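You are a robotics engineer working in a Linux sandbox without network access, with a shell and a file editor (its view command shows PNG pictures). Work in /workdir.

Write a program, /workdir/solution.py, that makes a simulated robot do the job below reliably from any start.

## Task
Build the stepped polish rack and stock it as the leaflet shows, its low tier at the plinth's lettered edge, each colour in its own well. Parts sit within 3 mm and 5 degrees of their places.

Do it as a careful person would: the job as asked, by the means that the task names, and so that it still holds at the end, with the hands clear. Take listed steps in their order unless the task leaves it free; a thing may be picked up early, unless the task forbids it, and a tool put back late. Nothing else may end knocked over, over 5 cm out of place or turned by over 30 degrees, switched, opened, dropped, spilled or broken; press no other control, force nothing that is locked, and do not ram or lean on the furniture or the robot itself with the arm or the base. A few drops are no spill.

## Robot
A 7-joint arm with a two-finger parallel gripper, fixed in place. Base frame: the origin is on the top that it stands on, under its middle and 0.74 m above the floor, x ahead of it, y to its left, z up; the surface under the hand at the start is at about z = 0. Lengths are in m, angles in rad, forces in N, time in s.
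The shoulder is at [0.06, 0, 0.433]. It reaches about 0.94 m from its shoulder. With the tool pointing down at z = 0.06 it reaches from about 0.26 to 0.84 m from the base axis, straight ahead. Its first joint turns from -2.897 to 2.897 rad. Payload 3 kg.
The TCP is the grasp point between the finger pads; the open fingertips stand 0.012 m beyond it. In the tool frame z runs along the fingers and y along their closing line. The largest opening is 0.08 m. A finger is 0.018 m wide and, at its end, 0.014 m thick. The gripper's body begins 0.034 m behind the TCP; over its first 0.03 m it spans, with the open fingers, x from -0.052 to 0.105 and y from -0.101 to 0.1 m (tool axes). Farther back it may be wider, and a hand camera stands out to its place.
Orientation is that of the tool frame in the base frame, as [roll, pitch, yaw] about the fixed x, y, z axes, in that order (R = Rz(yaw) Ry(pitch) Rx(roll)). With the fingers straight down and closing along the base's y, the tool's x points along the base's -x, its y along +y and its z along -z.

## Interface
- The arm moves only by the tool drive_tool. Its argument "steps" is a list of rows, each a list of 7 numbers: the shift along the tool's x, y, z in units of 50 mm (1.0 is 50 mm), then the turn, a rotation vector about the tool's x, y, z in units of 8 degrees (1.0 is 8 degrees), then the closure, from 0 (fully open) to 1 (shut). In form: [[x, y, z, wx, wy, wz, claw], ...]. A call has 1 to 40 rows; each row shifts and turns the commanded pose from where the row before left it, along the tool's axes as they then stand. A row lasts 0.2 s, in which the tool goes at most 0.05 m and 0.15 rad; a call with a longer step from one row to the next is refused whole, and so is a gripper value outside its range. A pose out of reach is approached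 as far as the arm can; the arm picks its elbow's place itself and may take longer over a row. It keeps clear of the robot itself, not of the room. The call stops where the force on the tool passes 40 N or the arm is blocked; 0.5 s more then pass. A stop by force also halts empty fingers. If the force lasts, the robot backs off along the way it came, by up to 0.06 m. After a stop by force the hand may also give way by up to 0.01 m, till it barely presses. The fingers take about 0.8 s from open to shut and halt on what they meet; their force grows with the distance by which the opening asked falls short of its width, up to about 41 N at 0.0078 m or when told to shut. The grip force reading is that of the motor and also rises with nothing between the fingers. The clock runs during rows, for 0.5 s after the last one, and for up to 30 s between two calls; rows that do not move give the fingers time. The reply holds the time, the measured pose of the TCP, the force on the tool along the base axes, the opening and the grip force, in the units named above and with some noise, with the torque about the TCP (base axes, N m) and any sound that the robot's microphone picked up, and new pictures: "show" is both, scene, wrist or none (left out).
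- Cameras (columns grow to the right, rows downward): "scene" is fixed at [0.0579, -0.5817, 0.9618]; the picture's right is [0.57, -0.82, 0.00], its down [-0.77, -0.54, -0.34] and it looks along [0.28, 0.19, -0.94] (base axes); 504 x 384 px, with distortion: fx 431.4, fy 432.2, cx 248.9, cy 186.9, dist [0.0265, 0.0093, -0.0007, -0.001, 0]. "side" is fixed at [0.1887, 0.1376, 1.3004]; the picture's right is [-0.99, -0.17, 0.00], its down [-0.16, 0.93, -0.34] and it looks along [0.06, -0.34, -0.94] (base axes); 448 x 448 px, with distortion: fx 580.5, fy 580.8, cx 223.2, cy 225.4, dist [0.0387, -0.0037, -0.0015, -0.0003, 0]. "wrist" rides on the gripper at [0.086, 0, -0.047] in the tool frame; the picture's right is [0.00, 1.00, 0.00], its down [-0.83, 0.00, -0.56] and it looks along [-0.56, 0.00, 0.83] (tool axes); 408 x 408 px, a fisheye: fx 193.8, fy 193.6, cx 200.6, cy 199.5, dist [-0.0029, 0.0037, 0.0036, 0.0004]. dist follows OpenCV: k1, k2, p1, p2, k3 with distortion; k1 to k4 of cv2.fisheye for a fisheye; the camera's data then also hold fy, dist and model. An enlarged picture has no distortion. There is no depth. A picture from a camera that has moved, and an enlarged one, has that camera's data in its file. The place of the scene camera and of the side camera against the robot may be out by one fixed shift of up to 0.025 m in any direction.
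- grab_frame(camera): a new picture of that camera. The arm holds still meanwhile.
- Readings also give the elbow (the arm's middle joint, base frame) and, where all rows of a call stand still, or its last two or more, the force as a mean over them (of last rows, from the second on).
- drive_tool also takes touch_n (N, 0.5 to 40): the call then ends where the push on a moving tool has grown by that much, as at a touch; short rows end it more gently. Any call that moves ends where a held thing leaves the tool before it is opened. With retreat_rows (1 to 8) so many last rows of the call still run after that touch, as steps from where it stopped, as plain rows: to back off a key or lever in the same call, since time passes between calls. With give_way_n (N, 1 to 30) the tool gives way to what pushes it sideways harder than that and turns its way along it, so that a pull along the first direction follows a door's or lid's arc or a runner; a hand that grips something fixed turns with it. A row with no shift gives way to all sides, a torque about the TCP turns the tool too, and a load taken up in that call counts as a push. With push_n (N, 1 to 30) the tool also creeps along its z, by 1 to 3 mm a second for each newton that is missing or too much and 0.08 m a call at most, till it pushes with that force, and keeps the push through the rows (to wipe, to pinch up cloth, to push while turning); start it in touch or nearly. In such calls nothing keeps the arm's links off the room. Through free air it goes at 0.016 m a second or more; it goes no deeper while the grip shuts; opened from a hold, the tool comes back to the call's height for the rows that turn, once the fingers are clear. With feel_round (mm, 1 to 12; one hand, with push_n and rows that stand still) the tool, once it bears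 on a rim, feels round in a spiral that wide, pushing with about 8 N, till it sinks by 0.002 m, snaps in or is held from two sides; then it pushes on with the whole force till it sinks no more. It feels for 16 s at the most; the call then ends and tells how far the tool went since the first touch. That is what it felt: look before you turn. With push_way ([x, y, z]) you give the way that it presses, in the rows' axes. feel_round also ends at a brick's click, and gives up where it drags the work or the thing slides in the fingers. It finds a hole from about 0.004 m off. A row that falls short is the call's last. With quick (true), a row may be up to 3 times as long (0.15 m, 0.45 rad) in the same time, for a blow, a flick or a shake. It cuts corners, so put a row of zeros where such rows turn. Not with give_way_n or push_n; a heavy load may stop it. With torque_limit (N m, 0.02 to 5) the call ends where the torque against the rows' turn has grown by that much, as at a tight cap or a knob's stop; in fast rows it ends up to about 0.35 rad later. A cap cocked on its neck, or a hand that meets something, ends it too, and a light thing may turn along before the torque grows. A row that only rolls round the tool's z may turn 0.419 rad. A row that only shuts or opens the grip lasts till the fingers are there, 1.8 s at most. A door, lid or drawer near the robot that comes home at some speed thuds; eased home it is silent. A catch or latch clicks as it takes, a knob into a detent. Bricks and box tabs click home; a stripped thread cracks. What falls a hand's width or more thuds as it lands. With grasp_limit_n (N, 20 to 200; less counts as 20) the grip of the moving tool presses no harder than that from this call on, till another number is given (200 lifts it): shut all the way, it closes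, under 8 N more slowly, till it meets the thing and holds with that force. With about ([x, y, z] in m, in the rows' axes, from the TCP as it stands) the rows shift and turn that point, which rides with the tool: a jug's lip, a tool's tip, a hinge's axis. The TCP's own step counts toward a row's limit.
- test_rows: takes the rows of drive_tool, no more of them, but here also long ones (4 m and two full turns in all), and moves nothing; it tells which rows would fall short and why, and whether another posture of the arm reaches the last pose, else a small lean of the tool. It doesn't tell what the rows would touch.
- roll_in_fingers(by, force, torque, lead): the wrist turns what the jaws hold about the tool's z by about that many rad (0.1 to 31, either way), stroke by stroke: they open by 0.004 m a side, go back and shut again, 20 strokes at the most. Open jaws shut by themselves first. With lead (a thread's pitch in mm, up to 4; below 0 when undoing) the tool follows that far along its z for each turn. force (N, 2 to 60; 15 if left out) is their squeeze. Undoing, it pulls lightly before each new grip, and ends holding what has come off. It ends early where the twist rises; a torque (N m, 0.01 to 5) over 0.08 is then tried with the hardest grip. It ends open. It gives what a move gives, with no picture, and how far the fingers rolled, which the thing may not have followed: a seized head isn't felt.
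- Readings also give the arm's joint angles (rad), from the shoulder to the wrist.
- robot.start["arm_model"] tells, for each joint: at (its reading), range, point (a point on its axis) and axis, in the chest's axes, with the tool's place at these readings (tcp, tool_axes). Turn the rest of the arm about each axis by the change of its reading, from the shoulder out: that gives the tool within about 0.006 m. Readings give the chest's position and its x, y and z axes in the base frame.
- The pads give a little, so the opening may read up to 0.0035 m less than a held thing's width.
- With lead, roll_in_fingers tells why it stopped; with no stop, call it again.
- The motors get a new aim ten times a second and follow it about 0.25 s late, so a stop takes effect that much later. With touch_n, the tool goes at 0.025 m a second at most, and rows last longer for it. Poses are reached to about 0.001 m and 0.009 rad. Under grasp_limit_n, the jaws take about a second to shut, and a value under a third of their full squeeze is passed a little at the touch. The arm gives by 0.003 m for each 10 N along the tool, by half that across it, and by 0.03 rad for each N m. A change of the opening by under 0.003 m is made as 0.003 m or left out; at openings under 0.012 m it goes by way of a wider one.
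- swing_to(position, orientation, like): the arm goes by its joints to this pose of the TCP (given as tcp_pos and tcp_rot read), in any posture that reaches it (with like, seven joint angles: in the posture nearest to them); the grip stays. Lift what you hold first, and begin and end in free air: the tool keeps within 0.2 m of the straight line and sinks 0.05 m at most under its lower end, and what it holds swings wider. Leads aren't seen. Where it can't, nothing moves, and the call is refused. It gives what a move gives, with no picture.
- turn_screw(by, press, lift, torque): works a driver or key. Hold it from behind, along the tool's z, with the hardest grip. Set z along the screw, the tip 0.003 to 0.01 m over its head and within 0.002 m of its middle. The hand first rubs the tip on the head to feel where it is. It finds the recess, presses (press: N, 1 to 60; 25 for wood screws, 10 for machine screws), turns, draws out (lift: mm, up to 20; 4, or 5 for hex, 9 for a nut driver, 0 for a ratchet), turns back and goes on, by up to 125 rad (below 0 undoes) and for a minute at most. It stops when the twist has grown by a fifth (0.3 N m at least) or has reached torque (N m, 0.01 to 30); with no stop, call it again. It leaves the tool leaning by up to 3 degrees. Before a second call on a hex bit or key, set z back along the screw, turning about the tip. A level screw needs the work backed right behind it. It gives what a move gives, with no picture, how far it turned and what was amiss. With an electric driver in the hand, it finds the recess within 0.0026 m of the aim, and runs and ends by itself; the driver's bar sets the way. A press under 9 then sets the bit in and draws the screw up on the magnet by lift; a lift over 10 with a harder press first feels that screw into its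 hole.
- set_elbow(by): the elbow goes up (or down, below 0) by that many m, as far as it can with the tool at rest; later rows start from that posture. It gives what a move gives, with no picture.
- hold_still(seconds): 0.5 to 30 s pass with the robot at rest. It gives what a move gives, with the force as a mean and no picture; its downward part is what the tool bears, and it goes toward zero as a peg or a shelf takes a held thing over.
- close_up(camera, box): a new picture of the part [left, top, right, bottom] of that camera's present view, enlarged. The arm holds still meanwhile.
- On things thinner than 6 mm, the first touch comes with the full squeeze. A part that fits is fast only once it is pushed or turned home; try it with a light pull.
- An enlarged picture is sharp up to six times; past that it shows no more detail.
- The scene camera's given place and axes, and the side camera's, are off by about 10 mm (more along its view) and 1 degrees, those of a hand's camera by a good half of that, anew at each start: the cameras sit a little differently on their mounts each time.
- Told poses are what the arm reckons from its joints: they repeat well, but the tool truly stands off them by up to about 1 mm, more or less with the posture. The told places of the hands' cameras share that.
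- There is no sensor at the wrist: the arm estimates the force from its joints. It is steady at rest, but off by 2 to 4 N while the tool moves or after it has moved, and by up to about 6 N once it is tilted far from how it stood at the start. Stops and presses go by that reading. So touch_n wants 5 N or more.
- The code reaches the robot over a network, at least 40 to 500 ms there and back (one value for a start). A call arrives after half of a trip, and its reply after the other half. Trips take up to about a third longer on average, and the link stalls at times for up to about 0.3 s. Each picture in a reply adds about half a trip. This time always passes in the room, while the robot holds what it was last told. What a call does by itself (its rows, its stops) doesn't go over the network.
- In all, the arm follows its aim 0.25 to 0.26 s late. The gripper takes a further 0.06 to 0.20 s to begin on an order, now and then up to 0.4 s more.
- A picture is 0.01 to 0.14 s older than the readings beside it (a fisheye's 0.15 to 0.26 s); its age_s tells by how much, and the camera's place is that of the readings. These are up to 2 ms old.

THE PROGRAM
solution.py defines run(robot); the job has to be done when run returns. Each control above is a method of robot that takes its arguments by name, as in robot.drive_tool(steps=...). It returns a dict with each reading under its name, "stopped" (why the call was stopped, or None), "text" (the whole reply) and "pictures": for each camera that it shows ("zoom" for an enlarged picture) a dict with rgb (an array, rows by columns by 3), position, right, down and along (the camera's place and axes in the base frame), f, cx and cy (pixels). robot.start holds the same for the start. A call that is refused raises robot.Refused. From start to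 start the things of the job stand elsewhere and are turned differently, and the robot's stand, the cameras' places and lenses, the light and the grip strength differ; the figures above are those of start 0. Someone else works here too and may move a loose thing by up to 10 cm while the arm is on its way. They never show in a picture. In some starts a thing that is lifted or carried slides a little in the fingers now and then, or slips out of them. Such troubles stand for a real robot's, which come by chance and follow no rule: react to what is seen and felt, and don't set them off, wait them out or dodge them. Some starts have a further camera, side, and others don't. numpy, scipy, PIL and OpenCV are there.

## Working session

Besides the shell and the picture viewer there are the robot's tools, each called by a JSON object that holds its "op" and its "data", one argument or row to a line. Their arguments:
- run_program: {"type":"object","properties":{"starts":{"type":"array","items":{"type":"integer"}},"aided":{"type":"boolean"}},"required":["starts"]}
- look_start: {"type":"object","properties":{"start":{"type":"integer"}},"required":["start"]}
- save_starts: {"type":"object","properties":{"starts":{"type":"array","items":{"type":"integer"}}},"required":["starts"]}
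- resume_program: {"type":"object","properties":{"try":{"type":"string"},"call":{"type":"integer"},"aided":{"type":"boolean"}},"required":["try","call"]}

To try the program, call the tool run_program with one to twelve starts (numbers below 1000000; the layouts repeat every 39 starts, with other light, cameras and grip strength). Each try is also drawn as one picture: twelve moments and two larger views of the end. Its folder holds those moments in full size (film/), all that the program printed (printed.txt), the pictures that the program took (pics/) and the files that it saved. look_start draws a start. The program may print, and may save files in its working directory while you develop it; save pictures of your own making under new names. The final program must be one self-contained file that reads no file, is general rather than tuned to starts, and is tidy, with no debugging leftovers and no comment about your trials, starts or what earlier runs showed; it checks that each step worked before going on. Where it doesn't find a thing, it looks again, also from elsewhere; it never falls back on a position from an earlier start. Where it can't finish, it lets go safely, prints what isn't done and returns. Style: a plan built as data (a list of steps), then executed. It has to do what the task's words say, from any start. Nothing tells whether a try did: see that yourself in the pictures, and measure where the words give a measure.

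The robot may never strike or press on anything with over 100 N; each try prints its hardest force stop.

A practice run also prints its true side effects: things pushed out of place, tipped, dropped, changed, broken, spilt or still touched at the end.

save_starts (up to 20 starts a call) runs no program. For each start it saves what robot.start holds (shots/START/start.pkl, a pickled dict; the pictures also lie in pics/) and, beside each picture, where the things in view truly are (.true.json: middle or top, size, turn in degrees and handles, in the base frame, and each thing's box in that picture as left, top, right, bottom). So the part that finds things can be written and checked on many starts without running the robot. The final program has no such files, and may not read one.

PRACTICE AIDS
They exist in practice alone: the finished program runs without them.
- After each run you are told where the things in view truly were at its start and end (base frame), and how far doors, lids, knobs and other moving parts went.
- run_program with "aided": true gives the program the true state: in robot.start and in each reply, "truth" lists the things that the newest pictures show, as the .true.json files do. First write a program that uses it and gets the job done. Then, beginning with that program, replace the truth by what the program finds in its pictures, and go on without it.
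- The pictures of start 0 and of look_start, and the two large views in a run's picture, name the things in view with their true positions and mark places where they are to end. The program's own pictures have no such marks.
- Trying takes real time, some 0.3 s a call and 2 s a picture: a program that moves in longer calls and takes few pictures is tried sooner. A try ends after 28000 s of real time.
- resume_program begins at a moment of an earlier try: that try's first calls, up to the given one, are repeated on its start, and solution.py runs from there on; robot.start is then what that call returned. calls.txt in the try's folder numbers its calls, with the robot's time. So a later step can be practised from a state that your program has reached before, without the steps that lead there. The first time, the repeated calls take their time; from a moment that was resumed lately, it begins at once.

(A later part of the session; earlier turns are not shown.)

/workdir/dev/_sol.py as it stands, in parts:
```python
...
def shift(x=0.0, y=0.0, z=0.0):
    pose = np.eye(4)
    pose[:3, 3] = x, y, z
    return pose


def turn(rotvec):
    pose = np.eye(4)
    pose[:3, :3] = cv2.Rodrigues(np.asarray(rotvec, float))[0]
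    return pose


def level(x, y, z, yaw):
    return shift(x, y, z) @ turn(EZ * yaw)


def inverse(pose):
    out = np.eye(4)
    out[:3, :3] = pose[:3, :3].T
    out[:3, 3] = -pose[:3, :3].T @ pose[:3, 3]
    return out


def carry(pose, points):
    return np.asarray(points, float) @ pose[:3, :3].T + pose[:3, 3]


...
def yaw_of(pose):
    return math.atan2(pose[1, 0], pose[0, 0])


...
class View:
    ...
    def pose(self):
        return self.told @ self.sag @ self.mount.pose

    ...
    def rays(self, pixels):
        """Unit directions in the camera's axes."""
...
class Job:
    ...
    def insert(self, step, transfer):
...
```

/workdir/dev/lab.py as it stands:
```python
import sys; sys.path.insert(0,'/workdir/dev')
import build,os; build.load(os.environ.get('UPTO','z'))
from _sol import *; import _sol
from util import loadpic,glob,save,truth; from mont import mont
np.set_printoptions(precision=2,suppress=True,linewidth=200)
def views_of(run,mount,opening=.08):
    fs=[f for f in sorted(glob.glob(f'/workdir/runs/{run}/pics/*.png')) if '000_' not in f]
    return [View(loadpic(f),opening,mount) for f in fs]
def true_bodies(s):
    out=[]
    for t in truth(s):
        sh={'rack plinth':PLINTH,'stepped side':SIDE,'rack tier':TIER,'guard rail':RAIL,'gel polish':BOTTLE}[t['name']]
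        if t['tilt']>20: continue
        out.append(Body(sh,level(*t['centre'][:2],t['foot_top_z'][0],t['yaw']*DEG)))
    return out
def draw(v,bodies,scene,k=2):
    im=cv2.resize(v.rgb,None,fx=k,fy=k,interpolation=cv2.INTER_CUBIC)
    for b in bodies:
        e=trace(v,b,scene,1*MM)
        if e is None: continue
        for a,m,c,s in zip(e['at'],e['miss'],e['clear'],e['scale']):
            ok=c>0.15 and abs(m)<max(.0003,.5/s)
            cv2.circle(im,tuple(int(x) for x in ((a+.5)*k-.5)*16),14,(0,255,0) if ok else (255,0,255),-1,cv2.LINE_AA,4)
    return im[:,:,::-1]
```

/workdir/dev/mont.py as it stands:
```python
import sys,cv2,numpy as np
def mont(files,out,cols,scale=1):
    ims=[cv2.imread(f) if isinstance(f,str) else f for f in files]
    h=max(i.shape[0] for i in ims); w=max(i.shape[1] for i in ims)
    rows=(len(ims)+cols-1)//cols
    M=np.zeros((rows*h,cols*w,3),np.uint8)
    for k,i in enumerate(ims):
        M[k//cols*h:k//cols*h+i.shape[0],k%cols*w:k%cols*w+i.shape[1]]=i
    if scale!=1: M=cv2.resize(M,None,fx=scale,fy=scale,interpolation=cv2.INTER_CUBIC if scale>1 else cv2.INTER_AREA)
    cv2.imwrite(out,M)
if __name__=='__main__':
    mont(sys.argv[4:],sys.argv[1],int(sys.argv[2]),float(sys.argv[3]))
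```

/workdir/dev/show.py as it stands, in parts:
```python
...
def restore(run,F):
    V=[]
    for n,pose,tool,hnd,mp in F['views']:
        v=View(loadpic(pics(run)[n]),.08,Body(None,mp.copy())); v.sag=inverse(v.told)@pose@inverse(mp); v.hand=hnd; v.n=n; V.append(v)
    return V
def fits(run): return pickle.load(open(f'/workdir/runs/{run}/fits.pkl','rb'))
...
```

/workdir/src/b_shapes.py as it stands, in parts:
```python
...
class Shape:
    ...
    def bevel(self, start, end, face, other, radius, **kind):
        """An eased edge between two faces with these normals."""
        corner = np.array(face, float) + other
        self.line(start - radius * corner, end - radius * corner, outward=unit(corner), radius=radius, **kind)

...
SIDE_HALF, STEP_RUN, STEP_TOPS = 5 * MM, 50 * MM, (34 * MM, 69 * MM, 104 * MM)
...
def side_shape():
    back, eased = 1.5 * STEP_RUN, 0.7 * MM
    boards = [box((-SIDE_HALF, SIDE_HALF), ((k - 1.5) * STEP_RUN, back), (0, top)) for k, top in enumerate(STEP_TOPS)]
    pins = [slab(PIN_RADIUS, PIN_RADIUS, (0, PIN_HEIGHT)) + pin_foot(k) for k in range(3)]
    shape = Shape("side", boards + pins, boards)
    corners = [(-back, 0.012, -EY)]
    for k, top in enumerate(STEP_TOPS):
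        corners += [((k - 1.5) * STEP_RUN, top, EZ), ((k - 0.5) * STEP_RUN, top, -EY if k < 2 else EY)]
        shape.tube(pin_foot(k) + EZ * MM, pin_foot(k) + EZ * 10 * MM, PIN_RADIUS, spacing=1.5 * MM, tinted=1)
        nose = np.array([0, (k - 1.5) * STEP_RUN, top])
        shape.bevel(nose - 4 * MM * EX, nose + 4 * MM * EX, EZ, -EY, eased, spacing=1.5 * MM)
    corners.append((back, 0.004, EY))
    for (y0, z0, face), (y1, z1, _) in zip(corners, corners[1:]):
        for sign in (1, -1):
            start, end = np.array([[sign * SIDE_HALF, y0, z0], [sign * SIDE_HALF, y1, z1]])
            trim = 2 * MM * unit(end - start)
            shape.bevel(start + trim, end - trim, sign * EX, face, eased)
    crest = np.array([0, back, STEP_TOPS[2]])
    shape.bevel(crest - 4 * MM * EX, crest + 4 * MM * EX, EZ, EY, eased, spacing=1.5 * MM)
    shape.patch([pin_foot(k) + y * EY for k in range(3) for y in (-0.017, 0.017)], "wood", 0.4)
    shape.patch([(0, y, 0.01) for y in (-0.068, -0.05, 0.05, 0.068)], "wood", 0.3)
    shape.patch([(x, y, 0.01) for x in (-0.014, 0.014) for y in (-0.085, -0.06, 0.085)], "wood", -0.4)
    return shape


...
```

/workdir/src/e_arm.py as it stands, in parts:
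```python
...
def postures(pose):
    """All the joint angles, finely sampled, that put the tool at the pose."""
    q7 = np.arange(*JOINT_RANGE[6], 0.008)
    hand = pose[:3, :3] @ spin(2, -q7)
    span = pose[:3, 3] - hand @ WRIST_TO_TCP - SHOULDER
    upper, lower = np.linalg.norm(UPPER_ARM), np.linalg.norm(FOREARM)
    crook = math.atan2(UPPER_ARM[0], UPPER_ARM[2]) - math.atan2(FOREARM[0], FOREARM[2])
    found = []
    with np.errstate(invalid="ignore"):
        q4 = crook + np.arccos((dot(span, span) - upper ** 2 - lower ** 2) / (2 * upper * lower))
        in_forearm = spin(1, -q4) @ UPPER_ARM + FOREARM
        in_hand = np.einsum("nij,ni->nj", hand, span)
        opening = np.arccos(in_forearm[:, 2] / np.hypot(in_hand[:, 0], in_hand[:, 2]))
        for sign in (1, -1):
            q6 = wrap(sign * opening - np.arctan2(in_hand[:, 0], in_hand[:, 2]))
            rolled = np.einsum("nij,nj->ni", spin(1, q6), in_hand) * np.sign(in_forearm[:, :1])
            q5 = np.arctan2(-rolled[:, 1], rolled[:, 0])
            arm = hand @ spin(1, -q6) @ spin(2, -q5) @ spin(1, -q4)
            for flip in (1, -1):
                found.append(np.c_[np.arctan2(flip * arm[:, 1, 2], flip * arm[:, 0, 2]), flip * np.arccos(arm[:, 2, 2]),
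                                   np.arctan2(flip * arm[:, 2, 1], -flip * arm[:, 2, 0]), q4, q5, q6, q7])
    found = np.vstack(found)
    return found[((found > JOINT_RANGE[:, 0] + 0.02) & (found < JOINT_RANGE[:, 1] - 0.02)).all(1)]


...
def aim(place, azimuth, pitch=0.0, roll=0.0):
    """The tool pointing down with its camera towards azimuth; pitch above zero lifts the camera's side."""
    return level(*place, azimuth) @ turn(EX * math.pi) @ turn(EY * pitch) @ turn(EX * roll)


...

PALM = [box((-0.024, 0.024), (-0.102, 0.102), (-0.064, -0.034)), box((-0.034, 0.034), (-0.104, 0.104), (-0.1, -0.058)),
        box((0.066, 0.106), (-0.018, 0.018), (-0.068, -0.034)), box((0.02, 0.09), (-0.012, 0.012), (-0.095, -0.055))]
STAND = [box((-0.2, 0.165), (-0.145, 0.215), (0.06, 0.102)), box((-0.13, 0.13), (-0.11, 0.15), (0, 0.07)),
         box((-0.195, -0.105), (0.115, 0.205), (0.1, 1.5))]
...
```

View /workdir/view/a.png

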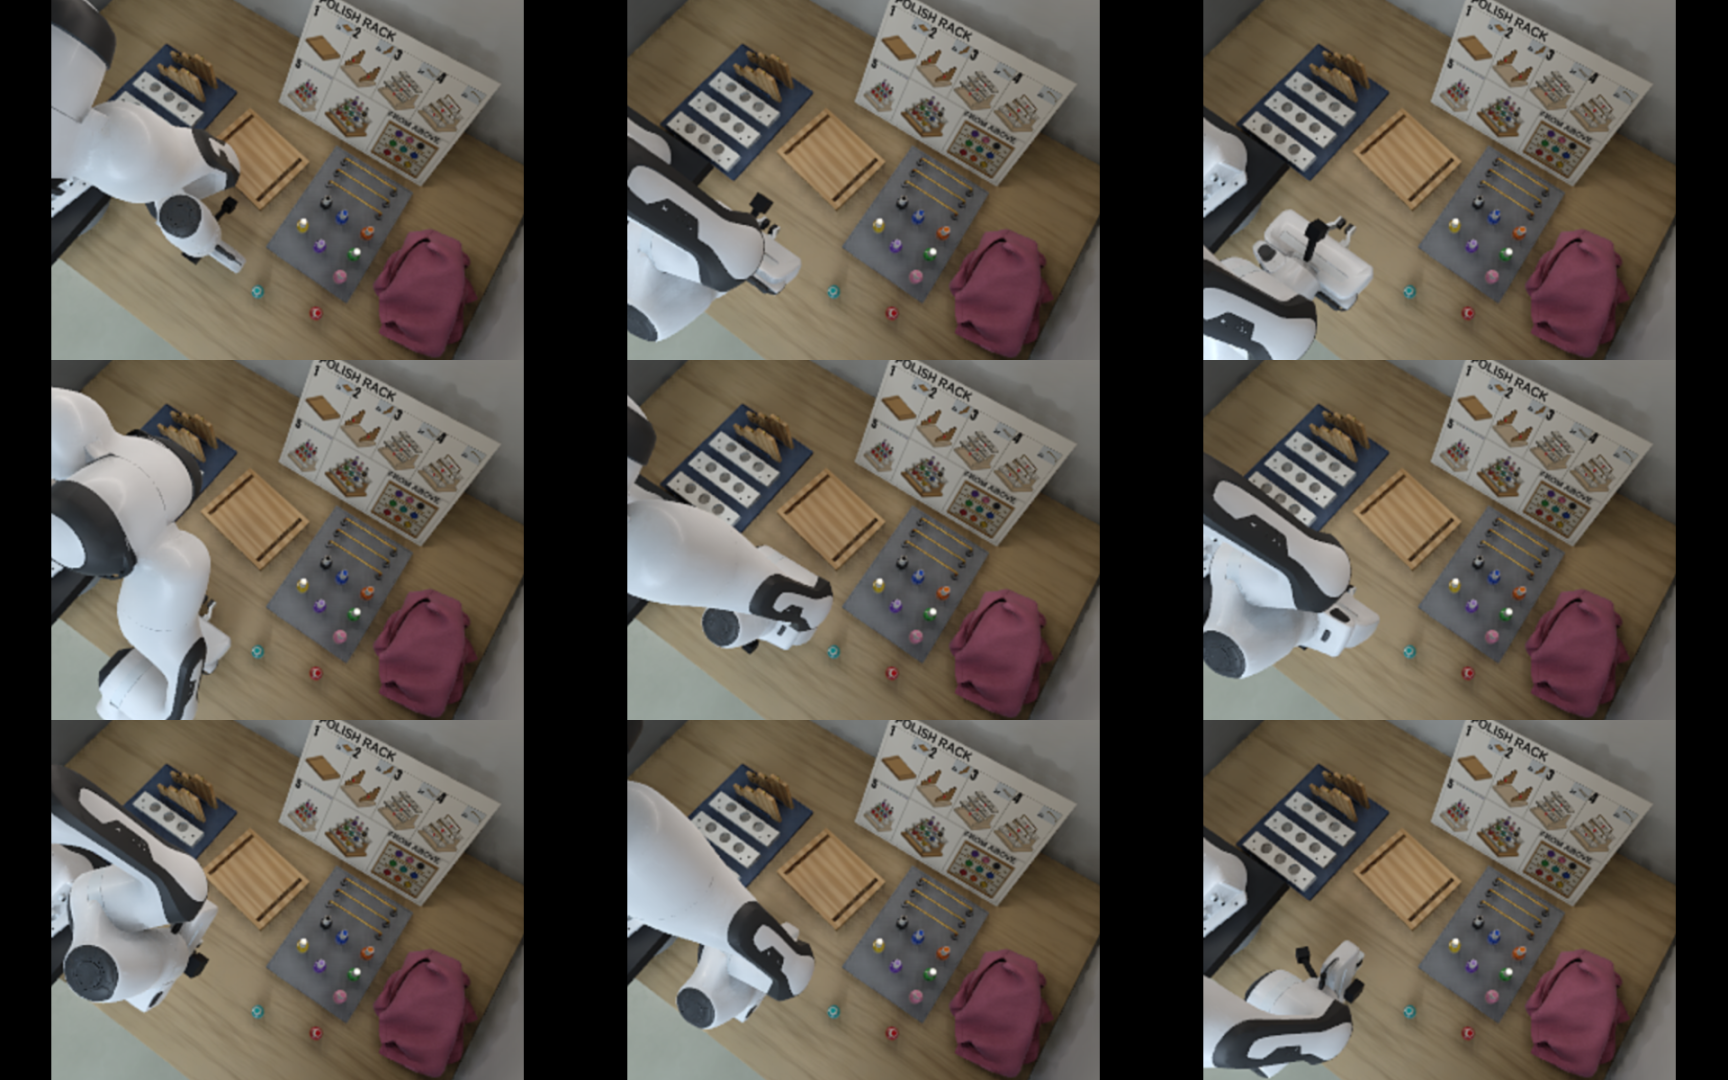

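```bash
cd /workdir
python3 - <<'E'
import re
p='src/e_arm.py'; s=open(p).read()
a=s.index('PALM = ['); b=s.index('STAND = [')
s=s[:a]+'''PALM = [box((-0.022, 0.022), (-0.094, 0.094), (-0.064, -0.034)), box((-0.026, 0.026), (-0.102, 0.102), (-0.064, -0.042)),
        box((-0.033, 0.033), (-0.104, 0.104), (-0.1, -0.058)), box((-0.053, 0), (-0.02, 0.02), (-0.1, -0.043)),
        box((0.072, 0.096), (-0.014, 0.014), (-0.06, -0.04)), box((0.08, 0.106), (-0.014, 0.014), (-0.075, -0.054)),
        box((0.02, 0.09), (-0.009, 0.009), (-0.11, -0.06))]
'''+s[b:]
open(p,'w').write(s)

p='src/b_shapes.py'; s=open(p).read()
s=s.replace('''    crest = np.array([0, back, STEP_TOPS[2]])
''','''    for sign in (1, -1):
        start, end = np.array([[sign * SIDE_HALF, y, 0] for y in (0.002 - back, back - 0.002)])
        shape.bevel(start, end, sign * EX, -EZ, eased, spacing=4 * MM, weight=0.6)
    crest = np.array([0, back, STEP_TOPS[2]])
''')
open(p,'w').write(s)
E
cat > src/g_plan.py <<'E'


# ---------------------------------------------------------------- ways to hold the parts

@dataclass(eq=False)
class Grasp:
    """The tool's pose in a part's axes, the width held, the opening to come with, and what speaks against it."""
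    pose: np.ndarray
    width: float
    opening: float
    cost: float


@dataclass(eq=False)
class Kind:
    """How one kind of part is handled: the turns that leave it alike, how deep it goes in, where it waits over
    its seat, the points worth a close look, how it may shift in the fingers, and the grasps."""
    shape: Shape
    twins: list
    depth: float
    hover: tuple
    marks: list
    play: np.ndarray
    grasps: list


ROUGH = 20.0


def spins(count):
    return [turn(EZ * 2 * math.pi * k / count) for k in range(count)]


def leaning(place, azimuth, pitch=0, roll=0, deep=0.0):
    """The tool, leaning by these degrees, with the place so deep beyond its TCP."""
    return aim(place, azimuth * DEG, pitch * DEG, roll * DEG) @ shift(z=-deep)


def grazing(rest, point, azimuth, pitch, clear):
    """The tool with the lowest of its fingertips at a point of a resting part, but just clear of the floor."""
    tool = aim((0, 0, 0), 0, pitch * DEG)
    tool = turn(EZ * yaw_of(rest @ turn(EZ * azimuth * DEG))) @ tool if azimuth % 180 else level(0, 0, 0, azimuth * DEG) @ tool
    return tool


def side_grasps():
    return []
E
echo
```

```text
(no output)
```

```bash
cd /workdir; rm -f view/a.png; cat > src/g_plan.py <<'E'
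E
python3 - <<'E'
import sys,glob; sys.path.insert(0,'dev')
from mont import mont
import cv2
run='009_start0'
fs=[f for f in sorted(glob.glob(f'/workdir/runs/{run}/pics/*.png'),key=lambda f:int(f.split('/')[-1].split('_')[0])) if not f.split('/')[-1].startswith('000_')]
calls=[l.split() for l in open(f'/workdir/runs/{run}/calls.txt')]
ns=[int(c[0]) for c in calls if c[3] in('grab_frame','close_up')]
P=dict(zip(ns,fs))
mont([cv2.resize(cv2.imread(P[n]),(680,680),interpolation=cv2.INTER_CUBIC) for n in (95,100)],'view/a.png',2)
E
```

```text
(no output)
```

View /workdir/view/a.png

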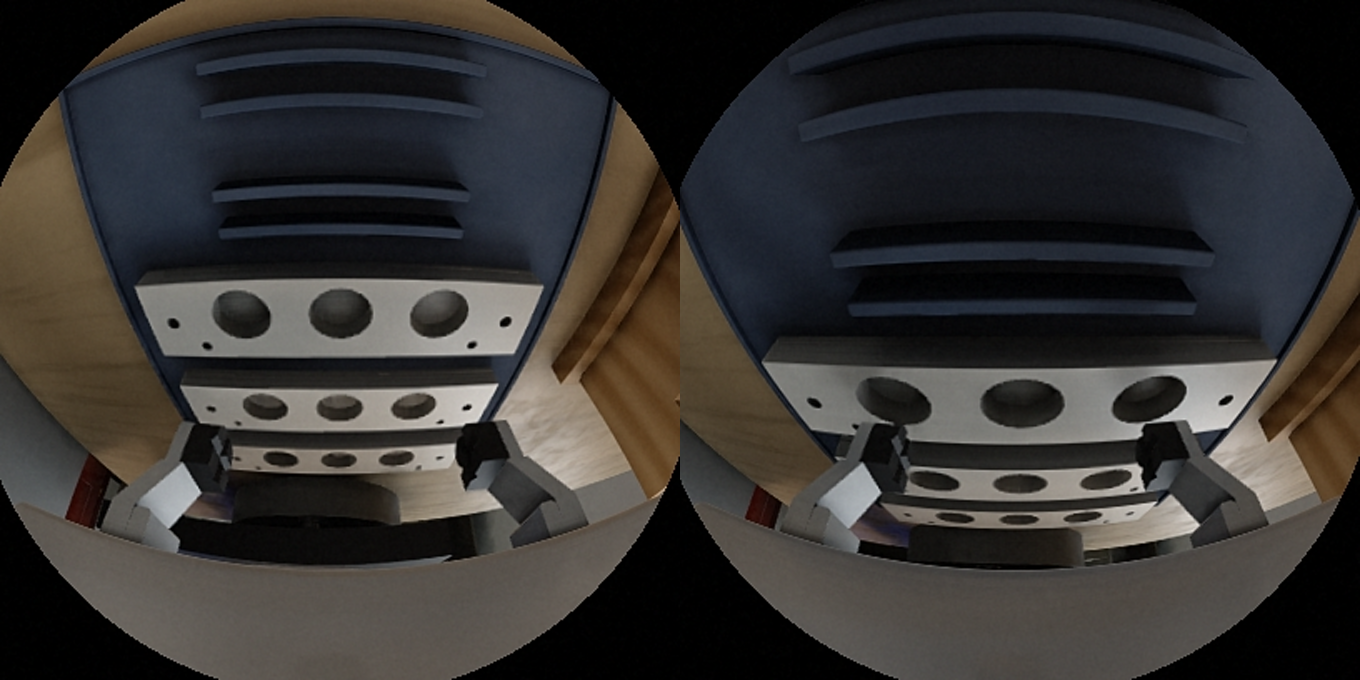

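```bash
cd /workdir/dev; cat > t15.py <<'E'
import os; os.environ['UPTO']='f'
from show import *
run='009_start0'
F=[f for f in fits(run) if f['views'][-1][0]==102][-1]
V={v.n:v for v in restore(run,F)}
def tri(a,b):
    A=np.zeros((3,3)); B=np.zeros(3)
    for v,p in ((V[95],a),(V[100],b)):
        d=v.pose[:3,:3]@v.rays((np.array(p)+.5)*408/680-.5); M=np.eye(3)-np.outer(d,d); A+=M; B+=M@v.pose[:3,3]
    return np.linalg.solve(A,B)*1000
for a,b in [((220,238),(850-680,316)),((220,228),(849-680,304)),((463,238),(1196-680,313)),((462,228),(1196-680,301)),((213,202),(832-680,267)),((213,192),(832-680,255)),((469,200),(1213-680,265)),((469,190),(1214-680,252))]: print(tri(a,b))
for s in range(39):
    T=true_bodies(s); sd=[b for b in T if b.shape is SIDE]; ti=[b for b in T if b.shape is TIER]
    if len(sd)<2 or len(ti)<3: print(s,'few'); continue
    sd=min(sd,key=lambda b:np.linalg.norm(b.place-ti[0].place))
    print(s,sorted(np.round(np.abs([carry(inverse(sd.pose),t.place)[0]*1000 for t in ti])).tolist()),end='; ')
E
python3 t15.py
```

```text
[385.82   3.91  23.3 ]
[390.     2.83  23.14]
[380.72 -95.82  21.32]
[385.04 -94.66  21.05]
[401.52   3.72  22.72]
[405.21   2.67  22.62]
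[398.01 -95.3   22.68]
[401.88 -94.78  22.32]
0 [54.0, 128.0, 202.0]; 1 [54.0, 128.0, 202.0]; 2 [54.0, 128.0, 202.0]; 3 [54.0, 128.0, 202.0]; 4 [54.0, 128.0, 202.0]; 5 [54.0, 128.0, 202.0]; 6 [53.0, 127.0, 202.0]; 7 [54.0, 129.0, 202.0]; 8 [54.0, 129.0, 202.0]; 9 [54.0, 130.0, 202.0]; 10 [54.0, 128.0, 202.0]; 11 [54.0, 128.0, 202.0]; 12 [54.0, 128.0, 202.0]; 13 [53.0, 127.0, 201.0]; 14 [54.0, 128.0, 202.0]; 15 [54.0, 128.0, 202.0]; 16 [54.0, 128.0, 201.0]; 17 [54.0, 128.0, 203.0]; 18 [54.0, 128.0, 202.0]; 19 [54.0, 128.0, 202.0]; 20 [57.0, 134.0, 202.0]; 21 [53.0, 127.0, 202.0]; 22 [54.0, 128.0, 202.0]; 23 [54.0, 128.0, 203.0]; 24 [54.0, 127.0, 202.0]; 25 [54.0, 128.0, 202.0]; 26 [54.0, 128.0, 202.0]; 27 [54.0, 128.0, 202.0]; 28 [54.0, 128.0, 202.0]; 29 [54.0, 128.0, 202.0]; 30 [54.0, 128.0, 202.0]; 31 [54.0, 127.0, 201.0]; 32 [54.0, 128.0, 202.0]; 33 [54.0, 128.0, 202.0]; 34 [54.0, 128.0, 202.0]; 35 [54.0, 128.0, 202.0]; 36 [54.0, 128.0, 202.0]; 37 [54.0, 128.0, 202.0]; 38 [54.0, 128.0, 202.0]; 
```

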